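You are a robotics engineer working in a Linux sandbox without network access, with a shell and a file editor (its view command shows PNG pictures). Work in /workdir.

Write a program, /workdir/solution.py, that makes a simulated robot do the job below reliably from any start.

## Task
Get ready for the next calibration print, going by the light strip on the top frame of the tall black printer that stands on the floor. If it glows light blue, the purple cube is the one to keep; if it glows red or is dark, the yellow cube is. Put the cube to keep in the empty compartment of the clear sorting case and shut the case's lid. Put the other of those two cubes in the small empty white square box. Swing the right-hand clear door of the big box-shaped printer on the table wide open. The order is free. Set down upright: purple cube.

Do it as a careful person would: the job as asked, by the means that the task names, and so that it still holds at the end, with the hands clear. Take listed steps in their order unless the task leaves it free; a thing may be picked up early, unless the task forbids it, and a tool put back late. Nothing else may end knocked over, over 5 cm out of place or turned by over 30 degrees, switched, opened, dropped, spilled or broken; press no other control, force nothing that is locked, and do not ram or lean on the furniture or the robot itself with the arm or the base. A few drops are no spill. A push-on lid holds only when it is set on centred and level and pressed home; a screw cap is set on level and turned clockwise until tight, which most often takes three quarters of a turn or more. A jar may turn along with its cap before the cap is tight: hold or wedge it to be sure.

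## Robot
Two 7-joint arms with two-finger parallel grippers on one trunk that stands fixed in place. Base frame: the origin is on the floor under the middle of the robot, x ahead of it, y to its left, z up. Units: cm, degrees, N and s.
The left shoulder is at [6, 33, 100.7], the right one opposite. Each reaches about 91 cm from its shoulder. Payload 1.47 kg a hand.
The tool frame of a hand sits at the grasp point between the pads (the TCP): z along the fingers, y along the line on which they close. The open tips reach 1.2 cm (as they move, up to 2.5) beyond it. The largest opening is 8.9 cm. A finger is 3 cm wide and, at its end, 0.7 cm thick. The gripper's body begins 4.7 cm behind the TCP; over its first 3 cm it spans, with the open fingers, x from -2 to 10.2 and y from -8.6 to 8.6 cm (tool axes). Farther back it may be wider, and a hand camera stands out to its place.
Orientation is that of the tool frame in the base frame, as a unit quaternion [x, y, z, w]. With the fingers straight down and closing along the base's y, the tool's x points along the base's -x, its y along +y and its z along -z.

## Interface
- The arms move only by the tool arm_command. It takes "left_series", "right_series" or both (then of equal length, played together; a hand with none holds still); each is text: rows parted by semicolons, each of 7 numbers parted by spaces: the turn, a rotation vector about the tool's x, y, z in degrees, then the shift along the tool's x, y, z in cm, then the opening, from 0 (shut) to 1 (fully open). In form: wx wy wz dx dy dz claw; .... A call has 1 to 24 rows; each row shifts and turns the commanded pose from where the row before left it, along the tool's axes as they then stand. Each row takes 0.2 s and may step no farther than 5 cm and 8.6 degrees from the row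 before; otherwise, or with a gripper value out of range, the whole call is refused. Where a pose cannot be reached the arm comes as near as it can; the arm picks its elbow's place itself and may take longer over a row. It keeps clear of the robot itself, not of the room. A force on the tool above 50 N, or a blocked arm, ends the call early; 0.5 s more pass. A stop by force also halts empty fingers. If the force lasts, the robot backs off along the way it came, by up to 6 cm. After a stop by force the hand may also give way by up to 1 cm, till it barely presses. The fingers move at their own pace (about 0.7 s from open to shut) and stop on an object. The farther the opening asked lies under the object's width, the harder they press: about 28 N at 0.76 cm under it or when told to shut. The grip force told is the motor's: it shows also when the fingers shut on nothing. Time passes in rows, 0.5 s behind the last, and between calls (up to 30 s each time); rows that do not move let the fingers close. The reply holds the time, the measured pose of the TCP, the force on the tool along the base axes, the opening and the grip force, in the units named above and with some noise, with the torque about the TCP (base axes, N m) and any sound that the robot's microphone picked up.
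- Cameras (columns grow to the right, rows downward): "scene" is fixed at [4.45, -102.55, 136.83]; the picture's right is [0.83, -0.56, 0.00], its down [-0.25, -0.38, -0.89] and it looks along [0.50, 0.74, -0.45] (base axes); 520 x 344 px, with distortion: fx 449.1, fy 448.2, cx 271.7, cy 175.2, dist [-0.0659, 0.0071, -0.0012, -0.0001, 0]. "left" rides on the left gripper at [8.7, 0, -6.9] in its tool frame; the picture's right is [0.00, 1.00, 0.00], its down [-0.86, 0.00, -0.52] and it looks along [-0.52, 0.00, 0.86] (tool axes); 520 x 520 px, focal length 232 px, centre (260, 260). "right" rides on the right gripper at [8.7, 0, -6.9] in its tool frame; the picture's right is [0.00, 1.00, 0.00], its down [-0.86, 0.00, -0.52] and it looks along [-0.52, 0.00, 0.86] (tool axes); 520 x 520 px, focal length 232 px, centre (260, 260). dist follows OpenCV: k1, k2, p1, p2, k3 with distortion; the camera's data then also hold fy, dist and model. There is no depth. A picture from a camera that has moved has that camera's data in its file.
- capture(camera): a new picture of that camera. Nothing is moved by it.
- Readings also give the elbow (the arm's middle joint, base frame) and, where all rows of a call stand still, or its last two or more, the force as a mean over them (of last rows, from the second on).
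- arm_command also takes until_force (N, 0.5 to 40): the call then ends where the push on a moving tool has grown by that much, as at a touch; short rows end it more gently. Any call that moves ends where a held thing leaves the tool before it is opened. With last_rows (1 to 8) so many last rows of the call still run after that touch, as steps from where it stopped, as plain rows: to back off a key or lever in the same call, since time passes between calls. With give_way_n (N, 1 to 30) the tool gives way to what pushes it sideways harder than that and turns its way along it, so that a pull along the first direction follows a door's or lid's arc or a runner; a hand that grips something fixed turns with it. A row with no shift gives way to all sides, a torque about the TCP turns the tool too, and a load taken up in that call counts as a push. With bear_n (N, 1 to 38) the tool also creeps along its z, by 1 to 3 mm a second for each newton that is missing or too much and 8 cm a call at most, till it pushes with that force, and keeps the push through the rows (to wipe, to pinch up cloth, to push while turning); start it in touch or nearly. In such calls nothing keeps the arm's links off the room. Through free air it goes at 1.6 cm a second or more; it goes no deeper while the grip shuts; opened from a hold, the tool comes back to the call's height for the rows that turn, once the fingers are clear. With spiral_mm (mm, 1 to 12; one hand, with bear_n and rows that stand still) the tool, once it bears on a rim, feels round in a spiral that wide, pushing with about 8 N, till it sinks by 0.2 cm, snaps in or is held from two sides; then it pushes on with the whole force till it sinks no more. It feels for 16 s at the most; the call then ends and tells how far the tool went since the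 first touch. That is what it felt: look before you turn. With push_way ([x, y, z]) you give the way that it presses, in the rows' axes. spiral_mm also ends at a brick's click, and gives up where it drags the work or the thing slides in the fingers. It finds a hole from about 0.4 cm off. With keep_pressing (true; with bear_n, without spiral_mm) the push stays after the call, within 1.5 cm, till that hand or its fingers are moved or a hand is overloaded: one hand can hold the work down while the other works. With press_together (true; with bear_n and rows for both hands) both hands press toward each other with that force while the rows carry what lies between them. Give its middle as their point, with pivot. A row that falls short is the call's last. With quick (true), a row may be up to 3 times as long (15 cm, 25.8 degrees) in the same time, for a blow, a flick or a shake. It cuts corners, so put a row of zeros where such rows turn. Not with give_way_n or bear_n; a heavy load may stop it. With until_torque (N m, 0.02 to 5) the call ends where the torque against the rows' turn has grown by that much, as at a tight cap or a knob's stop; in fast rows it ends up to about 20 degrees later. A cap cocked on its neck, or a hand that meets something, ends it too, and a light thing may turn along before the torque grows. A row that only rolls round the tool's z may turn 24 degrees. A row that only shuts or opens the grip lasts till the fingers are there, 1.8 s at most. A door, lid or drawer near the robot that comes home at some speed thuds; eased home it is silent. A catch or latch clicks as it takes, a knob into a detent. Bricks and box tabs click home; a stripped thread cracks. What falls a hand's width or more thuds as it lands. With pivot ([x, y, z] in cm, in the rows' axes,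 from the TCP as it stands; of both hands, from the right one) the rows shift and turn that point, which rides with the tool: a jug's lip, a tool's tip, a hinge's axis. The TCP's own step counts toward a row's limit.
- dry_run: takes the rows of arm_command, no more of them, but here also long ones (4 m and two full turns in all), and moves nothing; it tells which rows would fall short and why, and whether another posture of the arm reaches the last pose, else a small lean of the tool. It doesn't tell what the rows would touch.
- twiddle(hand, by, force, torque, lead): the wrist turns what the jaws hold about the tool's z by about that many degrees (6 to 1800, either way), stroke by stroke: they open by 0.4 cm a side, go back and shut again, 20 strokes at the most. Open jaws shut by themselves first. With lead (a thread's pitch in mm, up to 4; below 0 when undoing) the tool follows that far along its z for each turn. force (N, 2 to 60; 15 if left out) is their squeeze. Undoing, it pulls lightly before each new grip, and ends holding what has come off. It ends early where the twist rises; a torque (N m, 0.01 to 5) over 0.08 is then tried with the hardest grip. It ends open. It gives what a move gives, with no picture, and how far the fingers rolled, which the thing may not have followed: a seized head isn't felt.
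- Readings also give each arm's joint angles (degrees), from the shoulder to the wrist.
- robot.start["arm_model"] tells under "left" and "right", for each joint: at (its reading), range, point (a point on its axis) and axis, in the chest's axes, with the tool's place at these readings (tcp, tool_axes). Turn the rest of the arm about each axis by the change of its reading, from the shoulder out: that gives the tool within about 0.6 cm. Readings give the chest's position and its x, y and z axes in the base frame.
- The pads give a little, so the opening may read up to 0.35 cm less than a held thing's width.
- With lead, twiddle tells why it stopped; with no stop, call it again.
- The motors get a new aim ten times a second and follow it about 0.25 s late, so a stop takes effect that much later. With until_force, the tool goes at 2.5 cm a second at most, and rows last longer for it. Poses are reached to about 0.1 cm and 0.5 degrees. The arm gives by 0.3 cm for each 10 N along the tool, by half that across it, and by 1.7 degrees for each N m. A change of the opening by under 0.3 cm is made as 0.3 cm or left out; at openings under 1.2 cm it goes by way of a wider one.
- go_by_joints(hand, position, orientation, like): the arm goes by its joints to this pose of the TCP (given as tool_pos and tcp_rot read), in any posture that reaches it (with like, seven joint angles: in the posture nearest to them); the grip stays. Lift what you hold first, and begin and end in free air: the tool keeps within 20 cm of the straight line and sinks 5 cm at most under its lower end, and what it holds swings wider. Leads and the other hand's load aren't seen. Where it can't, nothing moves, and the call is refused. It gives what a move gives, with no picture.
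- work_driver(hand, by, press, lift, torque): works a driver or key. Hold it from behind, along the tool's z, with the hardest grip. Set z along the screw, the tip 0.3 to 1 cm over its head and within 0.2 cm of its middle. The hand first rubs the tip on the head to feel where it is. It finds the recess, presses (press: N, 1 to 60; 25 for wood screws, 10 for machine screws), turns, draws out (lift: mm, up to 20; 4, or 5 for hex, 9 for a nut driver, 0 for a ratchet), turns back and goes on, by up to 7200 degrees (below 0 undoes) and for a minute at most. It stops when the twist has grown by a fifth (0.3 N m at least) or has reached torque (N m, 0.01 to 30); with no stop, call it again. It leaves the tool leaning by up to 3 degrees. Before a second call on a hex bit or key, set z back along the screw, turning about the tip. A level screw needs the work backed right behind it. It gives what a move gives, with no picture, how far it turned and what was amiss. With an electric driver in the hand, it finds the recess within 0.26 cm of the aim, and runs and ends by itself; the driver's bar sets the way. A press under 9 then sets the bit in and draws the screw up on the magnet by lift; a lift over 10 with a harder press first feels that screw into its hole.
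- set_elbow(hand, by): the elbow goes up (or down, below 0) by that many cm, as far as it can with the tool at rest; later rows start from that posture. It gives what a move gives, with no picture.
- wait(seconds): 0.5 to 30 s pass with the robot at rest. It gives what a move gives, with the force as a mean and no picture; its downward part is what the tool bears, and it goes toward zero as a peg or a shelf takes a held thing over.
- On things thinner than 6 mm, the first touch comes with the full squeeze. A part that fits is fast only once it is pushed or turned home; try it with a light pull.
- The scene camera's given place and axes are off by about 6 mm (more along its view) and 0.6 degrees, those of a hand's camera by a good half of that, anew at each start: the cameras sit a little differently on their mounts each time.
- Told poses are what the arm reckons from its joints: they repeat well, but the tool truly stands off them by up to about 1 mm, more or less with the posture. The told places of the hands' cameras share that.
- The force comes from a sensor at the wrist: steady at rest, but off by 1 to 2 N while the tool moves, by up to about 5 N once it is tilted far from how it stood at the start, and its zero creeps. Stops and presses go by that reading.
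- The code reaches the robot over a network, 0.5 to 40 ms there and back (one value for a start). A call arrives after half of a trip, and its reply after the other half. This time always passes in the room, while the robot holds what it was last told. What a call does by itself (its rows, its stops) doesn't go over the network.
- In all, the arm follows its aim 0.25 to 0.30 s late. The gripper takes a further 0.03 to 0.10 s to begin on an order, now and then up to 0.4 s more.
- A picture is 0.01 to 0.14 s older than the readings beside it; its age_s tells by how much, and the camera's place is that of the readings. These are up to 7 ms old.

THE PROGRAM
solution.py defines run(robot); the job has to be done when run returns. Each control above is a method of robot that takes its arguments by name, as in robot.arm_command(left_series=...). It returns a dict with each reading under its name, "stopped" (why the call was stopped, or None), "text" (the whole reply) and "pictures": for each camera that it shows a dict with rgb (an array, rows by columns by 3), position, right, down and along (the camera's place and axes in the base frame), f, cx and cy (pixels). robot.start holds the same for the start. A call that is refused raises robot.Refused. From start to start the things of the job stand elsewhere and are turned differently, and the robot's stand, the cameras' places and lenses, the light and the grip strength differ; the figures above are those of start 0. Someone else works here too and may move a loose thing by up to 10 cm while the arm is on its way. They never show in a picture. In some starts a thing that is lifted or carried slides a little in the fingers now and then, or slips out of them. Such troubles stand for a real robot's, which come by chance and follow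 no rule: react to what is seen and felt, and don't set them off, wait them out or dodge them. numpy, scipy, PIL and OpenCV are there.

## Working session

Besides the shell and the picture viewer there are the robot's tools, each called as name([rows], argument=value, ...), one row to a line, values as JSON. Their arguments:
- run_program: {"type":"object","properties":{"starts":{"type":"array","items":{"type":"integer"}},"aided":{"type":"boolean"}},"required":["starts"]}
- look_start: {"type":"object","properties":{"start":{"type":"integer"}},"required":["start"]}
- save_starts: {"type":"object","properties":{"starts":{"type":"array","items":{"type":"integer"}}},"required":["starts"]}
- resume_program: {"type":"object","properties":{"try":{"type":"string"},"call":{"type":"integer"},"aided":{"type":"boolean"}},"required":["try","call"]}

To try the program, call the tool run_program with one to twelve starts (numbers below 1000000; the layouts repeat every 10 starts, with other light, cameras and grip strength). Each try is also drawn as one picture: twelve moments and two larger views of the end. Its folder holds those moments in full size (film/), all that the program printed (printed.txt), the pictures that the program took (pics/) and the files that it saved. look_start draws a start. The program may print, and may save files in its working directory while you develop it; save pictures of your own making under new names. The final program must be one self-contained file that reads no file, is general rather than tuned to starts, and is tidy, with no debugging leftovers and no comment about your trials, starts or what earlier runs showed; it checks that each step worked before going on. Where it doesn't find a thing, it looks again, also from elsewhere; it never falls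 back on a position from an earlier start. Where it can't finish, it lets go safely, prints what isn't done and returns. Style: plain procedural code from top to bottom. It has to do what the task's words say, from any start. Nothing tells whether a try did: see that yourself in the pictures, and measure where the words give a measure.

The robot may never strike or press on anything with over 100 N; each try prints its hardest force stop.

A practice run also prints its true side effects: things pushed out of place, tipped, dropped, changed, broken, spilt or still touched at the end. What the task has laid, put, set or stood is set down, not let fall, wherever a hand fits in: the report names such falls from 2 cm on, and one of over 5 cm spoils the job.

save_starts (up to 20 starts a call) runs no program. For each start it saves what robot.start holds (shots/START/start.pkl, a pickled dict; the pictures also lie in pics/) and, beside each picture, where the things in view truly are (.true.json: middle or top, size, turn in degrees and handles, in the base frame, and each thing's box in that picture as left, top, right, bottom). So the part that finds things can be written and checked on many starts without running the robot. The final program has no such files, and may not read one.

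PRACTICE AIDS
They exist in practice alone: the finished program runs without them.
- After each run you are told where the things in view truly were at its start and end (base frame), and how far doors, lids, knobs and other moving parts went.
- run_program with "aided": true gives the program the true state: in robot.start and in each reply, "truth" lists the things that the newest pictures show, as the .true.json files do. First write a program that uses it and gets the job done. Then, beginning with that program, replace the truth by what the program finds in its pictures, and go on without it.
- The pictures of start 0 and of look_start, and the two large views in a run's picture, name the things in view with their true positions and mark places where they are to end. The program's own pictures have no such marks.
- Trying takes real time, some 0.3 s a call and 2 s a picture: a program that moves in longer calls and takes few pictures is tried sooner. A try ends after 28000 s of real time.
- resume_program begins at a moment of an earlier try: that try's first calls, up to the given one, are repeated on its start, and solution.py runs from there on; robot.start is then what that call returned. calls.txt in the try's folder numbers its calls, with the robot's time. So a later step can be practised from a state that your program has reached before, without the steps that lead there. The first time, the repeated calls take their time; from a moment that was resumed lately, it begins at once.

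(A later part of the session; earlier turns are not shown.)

```bash
cd /workdir; cat parts/40_move.py parts/50_see.py parts/52_aim.py
```

```text
# ---------------------------------------------------------------- moving

# Clearances: sought on the way through free air, good and least for planned work, and where a move is broken off.
TRAVEL_GAP, GOOD_GAP, LEAST_GAP, ALARM_GAP = 3.0, 3.0, 1.8, 1.4


def order(robot, control, **arguments):
    """Use one of the robot's controls and keep its readings."""
    try:
        reply = getattr(robot, control)(**arguments)
    except robot.Refused as why:
        raise Trouble(f"{control} was refused: {why}")
    NOW.update(reply)
    NOW["clicks"] = NOW.get("clicks", 0) + ("click" in reply["text"])
    return reply


def joints(hand):
    return np.array(NOW[hand + "_joint angles"], float)


def hand_pose(hand):
    return np.array(NOW[hand + "_tool_pos"], float), Rotation.from_quat(NOW[hand + "_tcp_rot"]).as_matrix()


def sweep(a, b):
    """Roughly how far, in cm, the arm's parts travel between two postures."""
    return np.linalg.norm((np.asarray(b) - a) * JOINT_LEVERS, axis=-1)


def between(a, b):
    return np.linspace(a, b, 2 + int(sweep(a, b) / 1.5))


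def plan_path(hand, goal):
    """Postures from the present one to the goal, with clear straight joint moves between them."""
    ends = np.array([joints(hand), goal])
    end_gaps = clearance(hand, ends)

    def clear_part(a, b, gap):
        q = between(a, b)
        need = np.minimum(gap, (end_gaps - 0.3 + 0.04 * sweep(q[:, None], ends)).min(1))
        good = np.cumprod(clearance(hand, q) >= need).astype(bool)
        return q[good], good[-1]

    for gap in (TRAVEL_GAP, 0.6 * TRAVEL_GAP):
        path = list(ends) if clear_part(*ends, gap)[1] else grow_trees(ends, lambda a, b: clear_part(a, b, gap))
        if path is not None:
            break
    else:
        raise Trouble(f"no clear way for the {hand} arm")
    for _ in range(60 if len(path) > 2 else 0):
        dense = [(k, q) for k in range(len(path) - 1) for q in between(path[k], path[k + 1])]
        (i, a), (j, b) = (dense[n] for n in sorted(RNG.integers(len(dense), size=2)))
        if i < j and clear_part(a, b, gap)[1]:
            path = path[:i + 1] + [a, b] + path[j + 1:]
    short = [0]
    while short[-1] < len(path) - 1:
        start = short[-1]
        short.append(next((k for k in range(len(path) - 1, start + 1, -1) if clear_part(path[start], path[k], gap)[1]),
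                          start + 1))
    return [path[k] for k in short]


def grow_trees(ends, clear_part):
    """Grow a tree of postures from each end until the two meet."""
    trees = [[(end, None)] for end in ends]

    def extend(tree, target):
        parent = int(sweep(np.array([node for node, _ in tree]), target).argmin())
        q, whole = clear_part(tree[parent][0], target)
        for node in ([*q[8:-1:8], q[-1]] if whole else q[4:-2:8]):
            tree.append((node, parent))
            parent = len(tree) - 1
        return whole

    def branch(tree):
        nodes, k = [], len(tree) - 1
        while k is not None:
            nodes.append(tree[k][0])
            k = tree[k][1]
        return nodes

    for attempt in range(900):
        one, other = trees[attempt % 2], trees[1 - attempt % 2]
        size = len(one)
        around = one[RNG.integers(size)][0] if attempt % 3 else ends.mean(0)
        extend(one, np.clip(around + RNG.normal(0, RNG.choice([12, 30, 60]), 7), JOINT_LOW, JOINT_HIGH))
        if len(one) > size and extend(other, one[-1][0]):
            return branch(trees[0])[::-1] + branch(trees[1])[1:]
    return None


def swing_arm(robot, hand, goal):
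    """Bring an arm to a posture by its joints, through free air."""
    for _ in range(6):
        path = plan_path(hand, goal)
        stops = [q for a, b in zip(path, path[1:])
                 for q in np.linspace(a, b, 2 + int(max(sweep(a, b) / 26, abs(b - a).max() / 45)))[1:]]
        for k, q in enumerate(stops):
            pos, rot = tool_pose(hand, q)
            reply = order(robot, "go_by_joints", hand=hand, position=pos[0].tolist(),
                          orientation=Rotation.from_matrix(rot[0]).as_quat().tolist(), like=q.tolist())
            if reply["stopped"]:
                raise Trouble(f"the {hand} arm was stopped on its way: {reply['stopped']}")
            if k == len(stops) - 1:
                return
            planned = clearance(hand, between(q, stops[k + 1])).min()
            if clearance(hand, between(joints(hand), stops[k + 1])).min() < min(planned - 0.7, 1.5):
                break
    raise Trouble(f"the {hand} arm keeps straying from its way")


def glide(start_pos, start_rot, pos, rot, step=1.5):
    """Poses along a straight move, the start left out."""
    spin = turn_between(start_rot, rot)
    count = int(max(np.linalg.norm(pos - start_pos) / step, np.degrees(np.linalg.norm(spin)) / min(7, 4 * step))) + 1
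    shares = np.arange(1, count + 1)[:, None] / count
    return start_pos + shares * (pos - start_pos), Rotation.from_rotvec(shares * spin).as_matrix() @ start_rot


def run_poses(robot, hand, places, rots, opening, **options):
    """Lead the tool through a list of poses, one row each. Returns the reply of the last call."""
    rots = np.broadcast_to(rots, (len(places), 3, 3))
    for first in range(0, len(places), 24):
        pos, rot = hand_pose(hand)
        rows = []
        for next_pos, next_rot in zip(places[first:first + 24], rots[first:first + 24]):
            spin = Rotation.from_matrix(rot.T @ next_rot).as_rotvec(degrees=True)
            rows.append(" ".join(f"{v:.4f}" for v in (*spin, *rot.T @ (next_pos - pos), min(opening / FULL_OPENING, 1))))
            pos, rot = next_pos, next_rot
        reply = order(robot, "arm_command", **{hand + "_series": "; ".join(rows)}, **options)
        if reply["stopped"]:
            break
    return reply


def move(robot, hand, pos, rot, opening, step=1.5, **options):
    return run_poses(robot, hand, *glide(*hand_pose(hand), pos, rot, step), opening, **options)


def set_opening(robot, hand, opening):
    return order(robot, "arm_command", **{hand + "_series": f"0 0 0 0 0 0 {min(opening / FULL_OPENING, 1):.4f}"})


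def merit(hand, q, gap, enough=3.5):
    """How good postures are to go to: roomy, near, and away from joint limits and singular postures."""
    return (np.minimum(gap, enough) - 0.012 * sweep(joints(hand), q) - 0.06 * np.maximum(0, 15 - slack(q))
            - 0.06 * np.maximum(0, 12 - abs(q[:, 1])) - 0.04 * np.maximum(0, 15 - abs(q[:, 5])))


def rehearse(hand, q, steps, least=0.5, jitter=0.0):
    """Predict how the arm would follow a row of tool poses from each of the postures q.

    Each step holds places, orientations (one for all, or one for each posture) and the scene for clearance().
    jitter shakes the joints by so many degrees before each step, to show how far the prediction can be trusted.
    Returns the postures at each step and their clearance, lessened near joint limits; it is -inf once they fail.
    """
    q, alive = np.array(q, float), np.arange(len(q))
    trail, gaps = np.zeros((len(steps), *q.shape)), np.full((len(steps), len(q)), -np.inf)
    for k, (pos, rot, scene) in enumerate(steps):
        if not len(alive):
            break
        reached, miss = follow(hand, q[alive] + RNG.normal(0, jitter, (len(alive), 7)),
                               np.broadcast_to(pos, (len(q), 3))[alive], np.broadcast_to(rot, (len(q), 3, 3))[alive])
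        gap = np.minimum(clearance(hand, reached, **scene), 1.0 + 0.25 * slack(reached))
        gap = np.minimum(gap, 6.0 - 0.15 * abs(reached - q[alive]).max(1))
        q[alive] = trail[k, alive] = reached
        good = (miss < 0.15) & (gap > least)
        alive = alive[good]
        gaps[k, alive] = gap[good]
    return trail, gaps


def some(count, limit):
    return np.sort(RNG.permutation(count)[:limit])


def path_gap(hand, places, rots, **scene):
    """The least clearance that the arm would have if it followed these poses now."""
    return rehearse(hand, joints(hand)[None], [(pos, rot, scene) for pos, rot in zip(places, rots)])[1].min()


def lead(robot, hand, places, rots, opening, scene, **options):
    """Follow poses a few at a time while the arm's actual posture promises a clear way. Returns how many were reached."""
    rots = np.broadcast_to(rots, (len(places), 3, 3))
    for first in range(0, len(places), 8):
        if (path_gap(hand, places[first:first + 10], rots[first:first + 10], **scene) < ALARM_GAP
                or run_poses(robot, hand, places[first:first + 8], rots[first:first + 8], opening, **options)["stopped"]):
            return first
    return len(places)


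def way_out(hand, q, **scene):
    """The posture at the end of a short straight move from a narrow place into freer air, if it needs one."""
    start_gap = clearance(hand, q, **scene)[0]
    if start_gap > (5.0 if scene.get("close") else 3.5):
        return None
    (pos,), (rot,) = tool_pose(hand, q)
    shifts = unit(0.5 * UP - 0.5 * rot[:, 2] + RNG.normal(0, 0.6, (120, 3))) * RNG.uniform(3, 9, (120, 1))
    steps = [(pos + share * shifts, rot, scene) for share in np.linspace(0, 1, 7)[1:]]
    trail, gaps = rehearse(hand, np.tile(q, (len(shifts), 1)), steps, min(start_gap, 2.0) - 0.6)
    best = (gaps[-1] + gaps.min(0) + gaps.mean(0)).argmax()
    return trail[-1, best] if gaps[-1, best] > start_gap + 0.3 else None


def leave(robot, hand, **scene):
    """Draw the hand out of a narrow place."""
    out = way_out(hand, joints(hand), **scene)
    if out is not None:
        (pos,), (rot,) = tool_pose(hand, out)
        move(robot, hand, pos, rot, NOW[hand + "_opening"], step=0.5, until_force=12)


def travel(robot, hand, goal, **scene):
    """Bring an arm to a posture, with straight guarded moves where it starts or ends in a narrow place."""
    if clearance(hand, goal, close=True)[0] < ALARM_GAP / 2:
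        raise Trouble(f"there is no room where the {hand} arm was to go")
    (pos,), (rot,) = tool_pose(hand, goal)
    direct = glide(*hand_pose(hand), pos, rot)
    if sweep(joints(hand), goal) > 8 or path_gap(hand, *direct, **scene) < LEAST_GAP:
        leave(robot, hand, close=True)
        outside = way_out(hand, goal, **scene)
        swing_arm(robot, hand, goal if outside is None else outside)
        if outside is None:
            return
    if move(robot, hand, pos, rot, NOW[hand + "_opening"], step=0.5, until_force=12)["stopped"]:
        raise Trouble(f"the {hand} hand met something on its way")


def bring(robot, hand, goal, opening, **scene):
    """Send the other arm back to its rest, and bring this one to a posture with its fingers at the opening."""
    other = OTHER[hand]
    if sweep(joints(other), REST[other]) > 3:
        travel(robot, other, REST[other])
        REST[other] = joints(other)
    if abs(NOW[hand + "_opening"] - opening) > 0.3:
        if NOW[hand + "_opening"] < opening:
            leave(robot, hand, close=True)
        set_opening(robot, hand, opening)
    travel(robot, hand, goal, **scene)


def fold_arms(robot):
    """Give each arm a rest away from the door's swing and from the other arm, and bring it there."""
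    for hand in HANDS:
        q1, q2, q4, q6 = grid(np.arange(-160, 161, 10), (-35, -15), (115, 140), (35, 65))
        q = np.c_[q1, q2, 0 * q1, q4, 0 * q1, q6, np.full(len(q1), np.clip(joints(hand)[6], -120, 120))]
        middles, radii, links = arm_balls(hand, q, FULL_OPENING)
        busy = np.minimum(np.linalg.norm((middles - WORLD["hinge"])[..., :2], axis=-1) - DOOR_WIDTH,
                          np.linalg.norm(middles - shoulder(OTHER[hand]) - 15 * UP, axis=-1) - 30) - radii
        outreach = np.linalg.norm((middles - shoulder(hand))[..., :2], axis=-1).max(1)
        score = (np.minimum(clearance(hand, q), 4) + 0.25 * np.minimum(busy[:, links > 2].min(1), 22)
                 - 0.1 * np.maximum(outreach, 35) - 0.004 * sweep(joints(hand), q))
        if hand not in REST:
            travel(robot, hand, q[score.argmax()])
            REST[hand] = joints(hand)


# ---------------------------------------------------------------- pictures

CAMERA_PLACE = np.array([8.66, 0, -6.95])
CAMERA_AXES = np.array([[0, 1, 0], [-0.856, 0, -0.517], [-0.517, 0, 0.856]])   # right, down, along; in the tool frame
# Half of the open hand's outline as its camera sees it: the two ends of a finger's edges, and the body's rim.
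FINGER_EDGES = np.array([[(1.5, 5.28, -2.3), (1.5, 5.28, 0.8)], [(1.5, 5.05, 1.15), (1.5, 4.65, 1.15)],
                         [(1.1, 4.46, 1.14), (-1.1, 4.46, 1.14)], [(-1.45, 4.46, 0.7), (-1.45, 4.46, -2.2)]])
BODY_RIM = np.c_[(2.7, 2.64, 2.56, 2.26, 1.78, 1.29), (0, 2.6, 3.3, 4.0, 4.7, 5.3), np.full(6, -4.7)]
MOUNT_PLAY = np.array([0.25, 0.25, 0.4, 0.3, 0.3, 0.3])   # usual shift and turn of a hand's camera, in its own axes
GRIPPER_ROW = 425   # the gripper's body fills a hand camera's picture from about this row down
MOUNTS = {}         # for each hand's camera: what it has shown of the open hand, and its shift and turn


def as_view(shot, camera):
    """A picture with what is needed to measure in it."""
    view = {"camera": camera, "rgb": shot["rgb"], "eye": np.array(shot["position"], float),
            "axes": np.array([shot["right"], shot["down"], shot["along"]], float),
            "focal": np.array([shot["f"], shot.get("fy", shot["f"])]), "centre": np.array([shot["cx"], shot["cy"]]) - 0.5,
            "distortion": np.array(shot.get("dist", np.zeros(5)), float),
            "brightness": np.log(shot["rgb"].astype(np.float32).mean(2) + 12)}
    if camera in HANDS:
        view.update(tool=hand_pose(camera), opening=NOW[camera + "_opening"], holding=holds_cube(camera))
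        mount = MOUNTS.setdefault(camera, {"gradients": [], "error": np.zeros(6)})
        if view["opening"] > FULL_OPENING - 0.1 and len(mount["gradients"]) < 4:
            calibrate(view, mount)
        view["eye"] += mount["error"][:3] @ view["axes"]
        view["axes"] = Rotation.from_rotvec(mount["error"][3:], degrees=True).as_matrix().T @ view["axes"]
    return view


def picture(robot, camera):
    return as_view(robot.capture(camera=camera)["pictures"][camera], camera)


def project(view, points):
    """Pixels of points in the base frame; far outside the picture for points that the lens doesn't take in."""
    local = (np.asarray(points, float) - view["eye"]) @ view["axes"].T
    x, y = np.moveaxis(local[..., :2] / np.maximum(local[..., 2:], 1e-3), -1, 0)
    k1, k2, p1, p2, k3 = view["distortion"]
    r = np.minimum(x * x + y * y, 1.5)
    gain = 1 + r * (k1 + r * (k2 + r * k3))
    bent = np.stack([x * gain + 2 * p1 * x * y + p2 * (r + 2 * x * x), y * gain + p1 * (r + 2 * y * y) + 2 * p2 * x * y], -1)
    return np.where(local[..., 2:] > 0.5, view["centre"] + view["focal"] * bent, -1e4)


def on_level(view, pixels, height):
    """Where the lines of sight through pixels reach a height."""
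    flat = (np.reshape(pixels, (-1, 1, 2)) - view["centre"]) / view["focal"]
    rays = np.c_[cv2.undistortPoints(flat, np.eye(3), view["distortion"])[:, 0], np.ones(len(flat))] @ view["axes"]
    return view["eye"] + rays * ((height - view["eye"][2]) / rays[:, 2])[:, None]


def sample(image, pixels):
    """Values of a one-channel image between its pixels; 0 outside."""
    return map_coordinates(image, [pixels[..., 1], pixels[..., 0]], order=1)


def in_picture(view, pixels, margin=2):
    return np.all((pixels > margin) & (pixels < np.array(view["rgb"].shape[1::-1]) - 1 - margin), axis=-1)


def slopes(image, blur=0.9, strong=0.04):
    """The gradient of an image as two images, with strong edges counting no more than clear ones."""
    dy, dx = np.gradient(cv2.GaussianBlur(image, (0, 0), blur))
    return np.array([dx, dy]) / (np.hypot(dx, dy) + strong)


def edge_strength(gradient, pixels):
    """How much brighter it gets toward the right of lines (... x points x 2), at each of their points."""
    way = np.gradient(pixels, axis=-2)
    way /= np.linalg.norm(way, axis=-1, keepdims=True) + 1e-9
    return sample(gradient[1], pixels) * way[..., 0] - sample(gradient[0], pixels) * way[..., 1]


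def polish(score, start, steps):
    """Climb from start to the nearest peak of score."""
    simplex = np.r_[[start], start + np.diag(steps)]
    return minimize(lambda x: -score(x), start, method="Nelder-Mead",
                    options={"initial_simplex": simplex, "xatol": 0.004, "fatol": 1e-3}).x


def calibrate(view, mount):
    """Find how a hand's camera really sits, by where its pictures show the open hand."""
    edges = np.r_[FINGER_EDGES, np.stack([BODY_RIM[:-1], BODY_RIM[1:]], axis=1)]
    on_body = np.tile(np.arange(len(edges)) >= len(FINGER_EDGES), 2)[:, None]
    edges = np.r_[edges, edges[:, ::-1] * [1, -1, 1]]
    outline = (np.linspace(edges[:, 0], edges[:, 1], 8, axis=1) - CAMERA_PLACE) @ CAMERA_AXES.T

    def match(shift, spin, gradient):
        local = (outline - shift[..., None, None, :]) @ Rotation.from_rotvec(spin, degrees=True).as_matrix()
        strength = edge_strength(gradient, view["centre"] + view["focal"] * local[..., :2] / local[..., 2:])
        return (np.where(on_body, strength, abs(strength)).sum((-1, -2))
                - 0.3 * ((shift / MOUNT_PLAY[:3]) ** 2).sum(-1) - 1.0 * ((spin / MOUNT_PLAY[3:]) ** 2).sum())

    shifts = np.stack(grid(*[np.linspace(-3, 3, 23) * play for play in MOUNT_PLAY[:3]]), axis=1)
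    mount["votes"] = mount.get("votes", 0) + match(shifts, np.zeros(3), slopes(view["brightness"], 2, 0.05))
    mount["gradients"].append(slopes(view["brightness"], strong=0.1))
    mount["error"] = polish(lambda x: np.mean([match(x[:3], x[3:], gradient) for gradient in mount["gradients"]]),
                            np.r_[shifts[mount["votes"].argmax()], 0, 0, 0], [0.04] * 3 + [0.2] * 3)


def colour_ratios(view):
    """Logarithms of red and blue over green, with the picture's colour cast taken out."""
    if "ratios" not in view:
        logs = np.log(cv2.GaussianBlur(view["rgb"].astype(np.float32), (0, 0), 0.6) + 10)
        ratios = np.array([logs[..., 0] - logs[..., 1], logs[..., 2] - logs[..., 1]])
        view["ratios"] = ratios - np.median(ratios[:, logs[..., 1] > np.log(60)], axis=1)[:, None, None]
    return view["ratios"]


def corners(low, high):
    return np.stack(grid(*zip(low, high)), axis=1)


def silhouette(pixels, count=48):
    """Evenly spaced points round the convex hull of pixels, with its inside on their right."""
    hull = pixels[cv2.convexHull(pixels.astype(np.float32), returnPoints=False)[:, 0]]
    hull = np.r_[hull, hull[:1]]
    along = np.r_[0, np.cumsum(np.linalg.norm(np.diff(hull, axis=0), axis=1))]
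    spots = (np.arange(count) + 0.5) / count * along[-1]
    return np.stack([np.interp(spots, along, hull[:, 0]), np.interp(spots, along, hull[:, 1])], axis=-1)


def free_part(view):
    """The part of a hand camera's picture that the hand itself leaves free, as ones and zeros."""
    if "free" not in view:
        view["free"] = np.ones(view["brightness"].shape, np.float32)
        (pos, rot), (balls, parts) = view["tool"], hand_balls(view["opening"])
        for part, side in zip(*grid((KNUCKLE, PAD), (-1, 1))):
            group = balls[(np.array(parts) == part) & (side * balls[:, 1] > 0)]
            points = (group[:, None, :3] + group[:, None, 3:] * corners((-1.1,) * 3, (1.1,) * 3)).reshape(-1, 3)
            points = np.r_[points, [[1.2, side * 1.2, -5.0]]] if part == KNUCKLE else points
            cv2.fillConvexPoly(view["free"], cv2.convexHull(np.int32(project(view, pos + points @ rot.T))), 0)
        if view["holding"]:
            load = corners((-2.2, -1.3, -1), (2.2, 1.3, 3.4))
            cv2.fillConvexPoly(view["free"], cv2.convexHull(np.int32(project(view, pos + load @ rot.T))), 0)
        view["free"][GRIPPER_ROW:] = 0
    return view["free"]


def unhidden(view, pixels):
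    return sample(free_part(view), pixels) > 0.99


# ---------------------------------------------------------------- aiming a hand camera

CAMERA_SIGHT = unit([-0.28, 0, 0.96])   # a line of sight halfway between the fingertips and the picture's top


def viewpoint(hand, target, toward_eye, distances, spread):
    """The best posture for a hand's camera to see the target from within spread degrees of a direction."""
    count = 1500
    aside = unit(np.cross(toward_eye, RNG.normal(size=(count, 3))))
    off = np.radians(spread) * np.sqrt(RNG.uniform(size=(count, 1)))
    sight = -(np.cos(off) * unit(toward_eye) + np.sin(off) * aside)
    distance = RNG.uniform(*distances, size=(count, 1))
    right = unit(np.cross(sight, RNG.normal(size=(count, 3))))
    in_tool = np.stack([[0, 1, 0], np.cross(CAMERA_SIGHT, [0, 1, 0]), CAMERA_SIGHT], axis=-1)
    rot = np.stack([right, np.cross(sight, right), sight], axis=-1) @ in_tool.T
    q, index = postures(hand, target - distance * sight - rot @ CAMERA_PLACE, rot, step=12)
    if not len(q):
        return None, -np.inf
    cost = np.degrees(off[index, 0]) / spread + (distance[index, 0] - distances[0]) / np.ptp(distances)
    pick = np.argsort(0.5 * cost - merit(hand, q, 0) + RNG.uniform(0, 1.5, len(q)))[:2500]
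    q, cost = q[pick], cost[pick]
    gap = clearance(hand, q)
    score = np.where(gap > 2.0, merit(hand, q, gap) - 0.5 * cost, -np.inf)
    return q[score.argmax()], score.max()


def look(robot, target, toward_eye, distances, spread=15):
    """Take a picture of the target with whichever hand gets there best."""
    for wider in (1, 2):
        near, far = distances
        choices = {hand: viewpoint(hand, target, toward_eye, (near, far * (0.6 + 0.4 * wider)), spread * wider)
                   for hand in HANDS}
        hand = max(HANDS, key=lambda hand: choices[hand][1])
        if np.isfinite(choices[hand][1]):
            bring(robot, hand, choices[hand][0], NOW[hand + "_opening"])
            return picture(robot, hand)
    raise Unreachable("no camera can be brought to where it is needed")
```

```bash
cd /workdir; cat parts/54_room.py parts/56_find.py parts/57_things.py
```

```text
# ---------------------------------------------------------------- finding the room

PRINTER_FRONT = np.array([54.0, 13.35, 0.0])   # on the floor under the middle of the box printer's front


def green_parts():
    """The box printer's green hinges, catches and motor mounts, as corner points in room coordinates."""
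    hinge, catch = corners((53, -20.1, 81.25), (54.75, -15.1, 88)), corners((53.5, 11.4, 73.7), (54.4, 15.4, 74.8))
    mount = np.array([(x, y, z) for z in (75.1, 78.1)
                      for x, y in ((58.7, -16), (57.4, -9), (61.7, -8.8), (66.7, -13.2), (66.5, -16.8))])
    one_side = [hinge, hinge + 39.8 * UP, mount]
    other_side = [part * [1, -1, 1] + [0, 2 * PRINTER_FRONT[1], 0] for part in one_side]
    return one_side + other_side + [catch, catch + 59 * UP, corners((108.5, 11.4, 73.5), (113.7, 15.4, 78.4))]


def greenness(view):
    red, blue = colour_ratios(view)
    return np.clip(np.minimum(-red, -0.5 * blue) / 0.3, 0, 1)


def from_front(points, x, y, yaw):
    """Room points in the base frame, were the printer's front at x, y and turned by yaw."""
    return (points - PRINTER_FRONT) @ flip(about_z(yaw)) + np.stack([x, y, 0 * x], axis=-1)[..., None, :]


def rough_front(views):
    """The pose of the printer's front that brings its green parts nearest to green in the pictures."""
    middles = np.array([part.mean(0) for part in green_parts()])
    x, y = grid(np.arange(20, 100, 2.5), np.arange(-50, 100, 2.5))
    yaws = np.arange(-90, 91, 3.0)
    votes = np.zeros((len(yaws), len(x)))
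    for view in views:
        green = cv2.morphologyEx(np.uint8(greenness(view) > 0.7), cv2.MORPH_OPEN, np.ones((2, 2), np.uint8))
        away = cv2.distanceTransform(1 - green, cv2.DIST_L2, 3) / view["focal"][0]
        for k, yaw in enumerate(yaws):
            points = from_front(middles, x, y, yaw)
            pixels = project(view, points)
            miss = sample(away, pixels) * ((points - view["eye"]) @ view["axes"][2])
            votes[k] += ((np.exp(-(miss / 2.5) ** 2) - 0.15) * in_picture(view, pixels)).sum(1)
    peaks = []
    for _ in range(4):
        k, n = np.unravel_index(votes.argmax(), votes.shape)
        peaks.append(np.array([x[n], y[n], yaws[k]]))
        votes[np.ix_(abs(yaws - yaws[k]) < 4, np.hypot(x - x[n], y - y[n]) < 3)] = -np.inf
    return peaks


def locate_room(views):
    """Set the room's pose from pictures that show the box printer. Returns how well its green parts match."""
    parts = green_parts()

    def match(pose, gradients):
        total = 0.0
        for view, gradient in zip(views, gradients):
            for part in parts:
                pixels = project(view, from_front(part, *pose))
                if in_picture(view, pixels, -40).all():
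                    total += edge_strength(gradient, silhouette(pixels)).mean() * (1 if view["camera"] in HANDS else 0.3)
        return total

    poses = rough_front(views)
    for blur in (4, 2, 1):
        gradients = [slopes(greenness(view), blur, 0.1 / blur) for view in views]
        poses = [polish(lambda p: match(p, gradients), pose, [0.3 * blur] * 3) for pose in poses]
        poses = sorted(poses, key=lambda p: -match(p, gradients))[:blur // 2 or 1]
    x, y, yaw = poses[0]
    WORLD["room"] = (*from_front(np.zeros((1, 3)), x, y, yaw)[0, :2], yaw)
    return match(poses[0], gradients)


def find_room(robot):
    """Find the room from the first pictures, or from more pictures taken with the hands turned."""
    views = [as_view(shot, camera) for camera, shot in robot.start["pictures"].items()]
    for roll in (35, -70, None):
        if locate_room(views) > 1.5:
            WORLD["hinge"] = in_room(DOOR_HINGE)
            return
        for hand in HANDS if roll else ():
            pos, rot = hand_pose(hand)
            move(robot, hand, pos, rot @ about_z(roll), FULL_OPENING, until_force=8)
            views.append(picture(robot, hand))
    raise Trouble("the box printer was not found")


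# ---------------------------------------------------------------- finding the things on the table

WORK_AREA = ((50, -76), (112, -19.9))                    # the table beside the box printer, in room coordinates
SEARCH_SPOTS = [(73, -39), (72, -32), (70, -47), (84, -34), (62, -38), (92, -40)]
HUES = {"purple": 62, "yellow": -82, "green": -143}      # directions in the plane of colour_ratios()
CLEAR_OUTLINE = 0.6                                      # a cube that matches less than this is partly hidden
SLANT = 0.6                                            # the most that a look for the case may lean, as a slope
COMPARTMENT_WIDTH = 4.96
COMPARTMENTS = np.arange(-1.5, 2) * COMPARTMENT_WIDTH
# Straight lines of a thing in its own frame: the axis that they lie across, where on it, and their two ends.
BOX_LINES = [(axis, side * (BOX_WIDTH / 2 - 0.15), -2.8, 2.8) for axis in (0, 1) for side in (-1, 1)]
CASE_LINES = ([(0, x, -9.4, 9.4) for x in (0.25, 12.45)]
              + [(1, k * COMPARTMENT_WIDTH, 0.8, 11.9) for k in range(-2, 3)])


def in_work_area(points):
    flat = to_room(points)[..., :2]
    return np.all((flat > WORK_AREA[0]) & (flat < WORK_AREA[1]), axis=-1)


def behind_furniture(view, point):
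    line = to_room(np.linspace(point, view["eye"], 40))
    return any(np.all((line > low) & (line < high), axis=1).any() for low, high in FURNITURE.values())


def tint(view, name):
    """How surely each pixel has the colour of one of the cubes, from 0 to 1."""
    red, blue = colour_ratios(view)
    along, across = np.tensordot(about_z(-HUES[name])[:2, :2], [red, blue], 1)
    return np.clip((along - 3 * np.maximum(abs(across) - 0.12 * along - 0.02, 0)) / 0.4, 0, 1).astype(np.float32)


def box_mouth(view):
    """The part of a picture that shows the inside of the box, as ones and zeros."""
    mouth = np.zeros(view["brightness"].shape, np.float32)
    if "box" in WORLD:
        (origin, rot), half = thing_frame("box"), BOX_WIDTH / 2 - 0.5
        pixels = project(view, origin + corners((-half, -half, BOX_HEIGHT), (half, half, BOX_HEIGHT)) @ rot.T)
        if in_picture(view, pixels, -500).all():
            cv2.fillConvexPoly(mouth, cv2.convexHull(np.int32(pixels)), 1)
    return mouth


def find_cube(view, name):
    """The pose of a cube, fitted by its outline to the best patch of its colour, or None."""
    colour = tint(view, name)
    gradient = slopes(colour, 0.8, 0.08)
    body = corners((-1, -1, 0), (1, 1, CUBE_SIZE + 0.1 * (name == "purple")))

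    def outline(pose, height, scale=1.0):
        pixels = project(view, body @ about_z(pose[2]).T + [pose[0], pose[1], height])
        return pixels.mean(0) + scale * (silhouette(pixels) - pixels.mean(0))

    def match(pose, height, window):
        pixels = outline(pose, height)
        return (edge_strength(gradient, pixels) * sample(window, pixels)).mean()

    count, _, stats, middles = cv2.connectedComponentsWithStats(np.uint8((colour > 0.55) & (free_part(view) > 0)))
    mouth, found = box_mouth(view), []
    for area, middle in zip(stats[1:, cv2.CC_STAT_AREA], middles[1:]):
        spot = on_level(view, middle, TABLE_TOP + 1)[0]
        depth = (spot - view["eye"]) @ view["axes"][2]
        size = area * (depth / view["focal"][0] / CUBE_SIZE) ** 2
        if not (3 < depth < 60 and 0.3 < size < 4 and in_work_area(spot)) or behind_furniture(view, spot):
            continue
        height, window = TABLE_TOP + CASE_FLOOR * over_case(spot), free_part(view)
        if sample(mouth, middle[None])[0] > 0.5:
            height, window = TABLE_TOP + BOX_FLOOR, window * mouth
            spot = on_level(view, middle, height + 0.8 * CUBE_SIZE)[0]
        poses = [polish(lambda p: match(p, height, window), [*spot[:2], yaw], [0.4, 0.4, 12]) for yaw in (0, 30, 60)]
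        score, pose = max((match(pose, height, window), tuple(pose)) for pose in poses)
        inside, outside = (sample(colour, outline(pose, height, scale)).mean() for scale in (0.6, 1.5))
        if score > 0.35 and inside - outside > 0.3:
            found.append((score, pose))
    if not found:
        return None
    score, pose = max(found)
    agrees = name in WORLD and np.linalg.norm(np.subtract(pose, WORLD[name])[:2]) < 2.5
    return WORLD[name] if score < CLEAR_OUTLINE and agrees and name != WORLD.get("moving") else pose


def plan_view(view, image, middle, rot, step, count):
    """A hand camera's image laid on the level plane through middle, with rows along the x of rot; NaN where unseen."""
    corner = middle - step * (count // 2) * (rot[:, 0] + rot[:, 1]) - view["eye"]
    lens = np.array([[view["focal"][0], 0, view["centre"][0]], [0, view["focal"][1], view["centre"][1]], [0, 0, 1]])
    mapping = lens @ view["axes"] @ np.c_[step * rot[:, 1], step * rot[:, 0], corner]
    laid = cv2.warpPerspective(image, mapping, (count, count), flags=cv2.INTER_LINEAR | cv2.WARP_INVERSE_MAP,
                               borderValue=np.nan)
    steps = np.arange(count)
    return np.where(mapping[2, 0] * steps + mapping[2, 1] * steps[:, None] + mapping[2, 2] > 1, laid, np.nan)


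def seen_brightness(view):
    if "seen" not in view:
        view["seen"] = np.where(free_part(view) > 0, cv2.GaussianBlur(view["brightness"], (0, 0), 0.6), np.nan)
    return view["seen"]


def evidence(contrast, clear):
    """From -1 to 1, with contrasts well over clear counting alike, and 0 for what is unseen."""
    return np.nan_to_num(np.tanh(contrast / clear))


def rim_evidence(laid, away):
    """The box's rim is a line that is brighter than both its sides."""
    return evidence(laid(BOX_HEIGHT, 0) - np.maximum(laid(BOX_HEIGHT, -0.45), laid(BOX_HEIGHT, 0.45)), 0.06)


def wall_evidence(laid, away):
    """A clear wall has a bright line along its top and its foot, and its face is darker than what lies round it."""
    top, foot = CASE_HEIGHT - 0.1, 0.15
    lines = [evidence(laid(height, 0) - (laid(height, -0.3) + laid(height, 0.3)) / 2, 0.03) for height in (top, foot)]
    round_it = np.where(away, laid(top, 0.15) + laid(foot, -0.15), laid(top, -0.15) + laid(foot, 0.15)) / 2
    return 0.3 * lines[0] + 0.2 * lines[1] + 0.5 * evidence(round_it - laid((top + foot) / 2, 0), 0.03)


def line_scores(view, lines, judge, middle, yaw, reach, step):
    """How well a thing's lines show for places up to reach from middle. Returns the scores and the places."""
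    margin = int(max(abs(end) for line in lines for end in line[1:]) / step) + 2
    half, rot = int(reach / step), about_z(yaw)
    count = 2 * (half + margin) + 1
    offsets = (np.arange(count) - count // 2) * step
    sums = []
    for axis in (0, 1):
        def laid(height, aside):
            return plan_view(view, seen_brightness(view), middle + height * UP + aside * rot[:, axis], rot, step, count)

        shown = judge(laid, np.expand_dims(offsets > (view["eye"] - middle) @ rot[:, axis], 1 - axis))
        sums.append(np.cumsum(shown.T if axis else shown, axis=1))
    total, span = 0, np.arange(-half, half + 1) + count // 2
    for axis, at, first, last in lines:
        row, share = divmod(at / step, 1)
        part = sums[axis][:, span + round(last / step)] - sums[axis][:, span + round(first / step)]
        part = (1 - share) * part[span + int(row)] + share * part[span + int(row) + 1]
        total = total + (part.T if axis else part)
    x, y = grid(offsets[span], offsets[span])
    return total.ravel() * step / sum(last - first for _, _, first, last in lines), middle + np.c_[x, y] @ rot.T[:2]


def line_points(lines, count):
    return np.array([(at, along, 0) if axis == 0 else (along, at, 0)
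                     for axis, at, first, last in lines for along in np.linspace(first, last, count)])


def fit_lines(view, lines, judge, pose, reach, step, turns, stiffness=0.0):
    """The best pose for a thing's lines round a given pose, with its score. stiffness holds it to that pose."""
    middle, best = np.array([*pose[:2], TABLE_TOP]), (-np.inf, pose)
    for turned in turns:
        scores, places = line_scores(view, lines, judge, middle, pose[2] + turned, reach, step)
        scores -= stiffness * (((places - middle) ** 2).sum(1) + (turned / 6) ** 2)
        ends = line_points(lines, 2) @ about_z(pose[2] + turned).T
        top = np.argsort(-scores)[:3000]
        for k in top[in_work_area(places[top, None] + ends).all(1)][:1]:
            best = max(best, (scores[k], (*places[k, :2], pose[2] + turned)))
    return best


def sight_spot(view):
    """Where a hand's camera is aimed at the table."""
    return on_level(view, project(view, view["eye"] + 10 * view["tool"][1] @ CAMERA_SIGHT), TABLE_TOP)[0]


def find_box(view):
    """The pose of the white box, where it was last seen or anywhere else in the picture, or None."""
    if "box" in WORLD:
        score, pose = fit_lines(view, BOX_LINES, rim_evidence, WORLD["box"], 1.2, 0.1, np.arange(-6, 6.1), 0.02)
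        rim = line_points(BOX_LINES, 8) @ about_z(pose[2]).T + [*pose[:2], TABLE_TOP + BOX_HEIGHT]
        if score > 0.36 * max(unhidden(view, project(view, rim)).mean(), 0.45):
            return pose
    anywhere = (*in_room([*np.mean(WORK_AREA, axis=0), 0])[:2], 0)
    pose = fit_lines(view, BOX_LINES, rim_evidence, anywhere, 36, 0.25, np.arange(0, 90, 6))[1]
    score, pose = fit_lines(view, BOX_LINES, rim_evidence, pose, 0.6, 0.1, np.arange(-4, 4.1))
    return pose if score > 0.45 else None


def compartments(view, pose):
    """For each compartment of the case: how much of its floor is seen, and how much of that is covered by parts."""
    step, count, rot = 0.1, 201, about_z(pose[2])
    middle = [*pose[:2], TABLE_TOP] + rot @ [CASE_DEPTH / 2, 0, CASE_FLOOR + 0.3]
    laid = plan_view(view, seen_brightness(view), middle, rot, step, count)
    seen = np.isfinite(laid)
    laid = np.where(seen, laid, np.median(laid[seen]) if seen.any() else 0)
    contrast = laid - cv2.medianBlur(np.uint8(laid * 44 + 0.5), 61) / 44
    _, patch, stats, _ = cv2.connectedComponentsWithStats(np.uint8(contrast > 0.2))
    glare = (stats[:, [cv2.CC_STAT_WIDTH, cv2.CC_STAT_HEIGHT]].max(1) * step > 2.2)[patch] & (patch > 0)
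    seen &= cv2.dilate(np.uint8(glare), np.ones((5, 5), np.uint8)) == 0
    x, y = np.meshgrid(*2 * [(np.arange(count) - count // 2) * step], indexing="ij")
    contrast -= np.median((contrast * seen)[abs(x[:, 0]) < 5], axis=0)   # takes out the dividers
    covered = seen & ((contrast < -0.15) | (contrast > 0.25))
    floors = [(abs(x) < 5) & (abs(y - middle) < 2) for middle in COMPARTMENTS]
    return (np.array([seen[floor].mean() for floor in floors]),
            np.array([covered[floor].sum() / (seen[floor].sum() + 1) for floor in floors]))


def empty_compartment(view, pose):
    """The middle of the one compartment without parts, along the hinge; None if the picture doesn't show that plainly."""
    seen, covered = compartments(view, pose)
    if "compartment" in WORLD:
        return WORLD["compartment"] if covered[COMPARTMENTS != WORLD["compartment"]].min() > 0.025 else None
    first, second = np.argsort(covered)[:2]
    return COMPARTMENTS[first] if seen[first] > 0.55 and covered[second] > 0.025 + 2 * covered[first] else None


def track_case(view, faint=0.36):
    """The pose of the case if its walls show, both ways, about where they were last seen; or None.

    Walls that show only faintly confirm the old pose without changing it.
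    """
    pose = fit_lines(view, CASE_LINES, wall_evidence, WORLD["case"], 1.0, 0.1, np.arange(-2, 2.1, 0.5), 0.1)[1]
    scores = [fit_lines(view, [line for line in CASE_LINES if line[0] == axis], wall_evidence, pose, 0, 0.1, [0])[0]
              for axis in (0, 1)]
    if scores[0] > 0.27 and scores[1] > 0.12:
        return pose
    return WORLD["case"] if sum(scores) > faint and min(scores) > 0.04 else None


def find_case(view):
    """The pose of the case, open toward the table's front, anywhere in a picture from above; or None."""
    facing = (*sight_spot(view)[:2], WORLD["room"][2] + 180)
    x, y, yaw = fit_lines(view, CASE_LINES, wall_evidence, facing, 26, 0.25, np.arange(-75, 76, 2.5))[1]
    aside = about_z(yaw)[:2, 1] * COMPARTMENT_WIDTH
    fits = [fit_lines(view, CASE_LINES, wall_evidence, (*((x, y) + k * aside), yaw), 1.6, 0.1, np.arange(-2, 2.1, 0.5))
            for k in range(-2, 3)]
    for score, pose in sorted(fits, reverse=True):
        eye = (view["eye"] - [*pose[:2], TABLE_TOP]) @ about_z(pose[2]) - [CASE_DEPTH / 2, 0, 0]
        empty = empty_compartment(view, pose)
        if score > 0.27 and empty is not None and abs(eye[:2]).max() < SLANT * eye[2]:
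            WORLD["compartment"] = empty
            return pose
    return None


def note_things(view, case_lost=False):
    """Bring WORLD up to date with a hand camera's picture. Returns the names of the things found in it."""
    found = {"case": find_case(view) if case_lost else track_case(view), "box": find_box(view)}
    WORLD.update({name: pose for name, pose in found.items() if pose})
    found.update({name: find_cube(view, name) for name in HUES if not (view["holding"] and name == WORLD["moving"])})
    WORLD.update({name: pose for name, pose in found.items() if pose})
    return {name for name, pose in found.items() if pose}


def search(robot, names):
    """Look down at the table from one place after another until all the named things have been seen."""
    missing = set(names)
    for k, spot in enumerate(SEARCH_SPOTS * 2):
        known = [name for name in sorted(missing) if name in WORLD]
        target = in_room([*spot, TABLE_TOP])
        if known and k % 3 == 0:
            origin, rot = thing_frame(known[0])
            target = origin + rot[:, 0] * CASE_DEPTH / 2 * (known[0] == "case")
        toward_eye = about_z(WORLD["room"][2]) @ [-0.35, -0.1 if to_room(target)[1] > -45 else 0.1, 1]
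        try:
            missing -= note_things(look(robot, target, toward_eye, (28, 38)), "case" in missing)
        except Unreachable:
            continue
        if not missing:
            return
    raise Trouble(f"could not find: {', '.join(sorted(missing))}")


# ---------------------------------------------------------------- the light strip

STRIP_ENDS = np.array([[17.7, -58.0, 91.5], [9.1, -71.9, 91.5]])   # in room coordinates


def strip_colour(view):
    """What the strip shows in a picture: light blue, red or dark; None if the frame that bears it isn't in sight."""
    height, share = grid(np.arange(-1.6, 1.61, 0.1), np.linspace(0.1, 0.9, 60))
    points = STRIP_ENDS[0] + share[:, None] * (STRIP_ENDS[1] - STRIP_ENDS[0]) + height[:, None] * UP
    pixels = project(view, in_room(points)).reshape(-1, 60, 2)
    red, green, blue = (sample(view["rgb"][..., k].astype(np.float32), pixels) for k in range(3))
    glows = {"light blue": (np.minimum(green, blue) > 130) & (red < 0.87 * np.minimum(green, blue)),
             "red": (red > 110) & (np.maximum(green, blue) < 0.75 * red)}
    for colour, lit in glows.items():
        if cv2.dilate(np.uint8(lit), np.ones((5, 1), np.uint8)).mean(1).max() > 0.85:   # the logo is much shorter
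            return colour
    frame = (np.maximum(red, np.maximum(green, blue)) < 110) & unhidden(view, pixels)
    return "dark" if frame[4:24].mean() > 0.7 else None


def read_strip(robot):
    """Look at the strip. It only counts as dark once it has looked so from two places."""
    colours = []
    for aside in (0, 25, -25, 10, -10):
        toward_eye = about_z(WORLD["room"][2] + aside) @ [-0.8, 0.5, 0.6]
        try:
            colours.append(strip_colour(look(robot, in_room(STRIP_ENDS.mean(0)), toward_eye, (25, 35))))
        except Unreachable:
            continue
        if colours[-1] in ("light blue", "red") or colours.count("dark") == 2:
            WORLD["strip"] = colours[-1]
            return
    raise Trouble("the light strip could not be seen")


# ---------------------------------------------------------------- the door's handle

def handle_scores(view, angles):
    """How plainly both sides of the handle's bar show in a picture, for each door angle."""
    angle, outward = grid(angles, np.arange(-0.6, 0.61, 0.1))
    origin, rot = door_frame(angle)
    bars = origin + rot @ HANDLE + rot[..., 1] * outward[:, None]
    across = unit(np.cross(bars - view["eye"], UP)) * HANDLE_WIDTH / 2
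    gradient, sides = slopes(view["brightness"], 1.2, 0.012), []
    for side in (across, -across):
        pixels = project(view, (bars + side)[:, None] + np.linspace(-6, 6, 32)[:, None] * UP)
        strength = edge_strength(gradient, pixels) * unhidden(view, pixels)
        sides.append(abs(strength.reshape(-1, 4, 8).mean(2)).mean(1))
    return np.sqrt(sides[0] * sides[1]).reshape(len(angles), -1).max(1)


def door_as_thought(view):
    """Whether the handle shows where it should. If it plainly shows elsewhere, the door's angle is corrected."""
    angles = np.arange(0, DOOR_STOP + 0.1, 0.25)
    scores = handle_scores(view, angles)
    if scores[abs(angles - WORLD["door"]) < 4].max() > 0.35 or scores.max() < 0.6:
        return True
    WORLD["door"] = angles[scores.argmax()]
    return False
```

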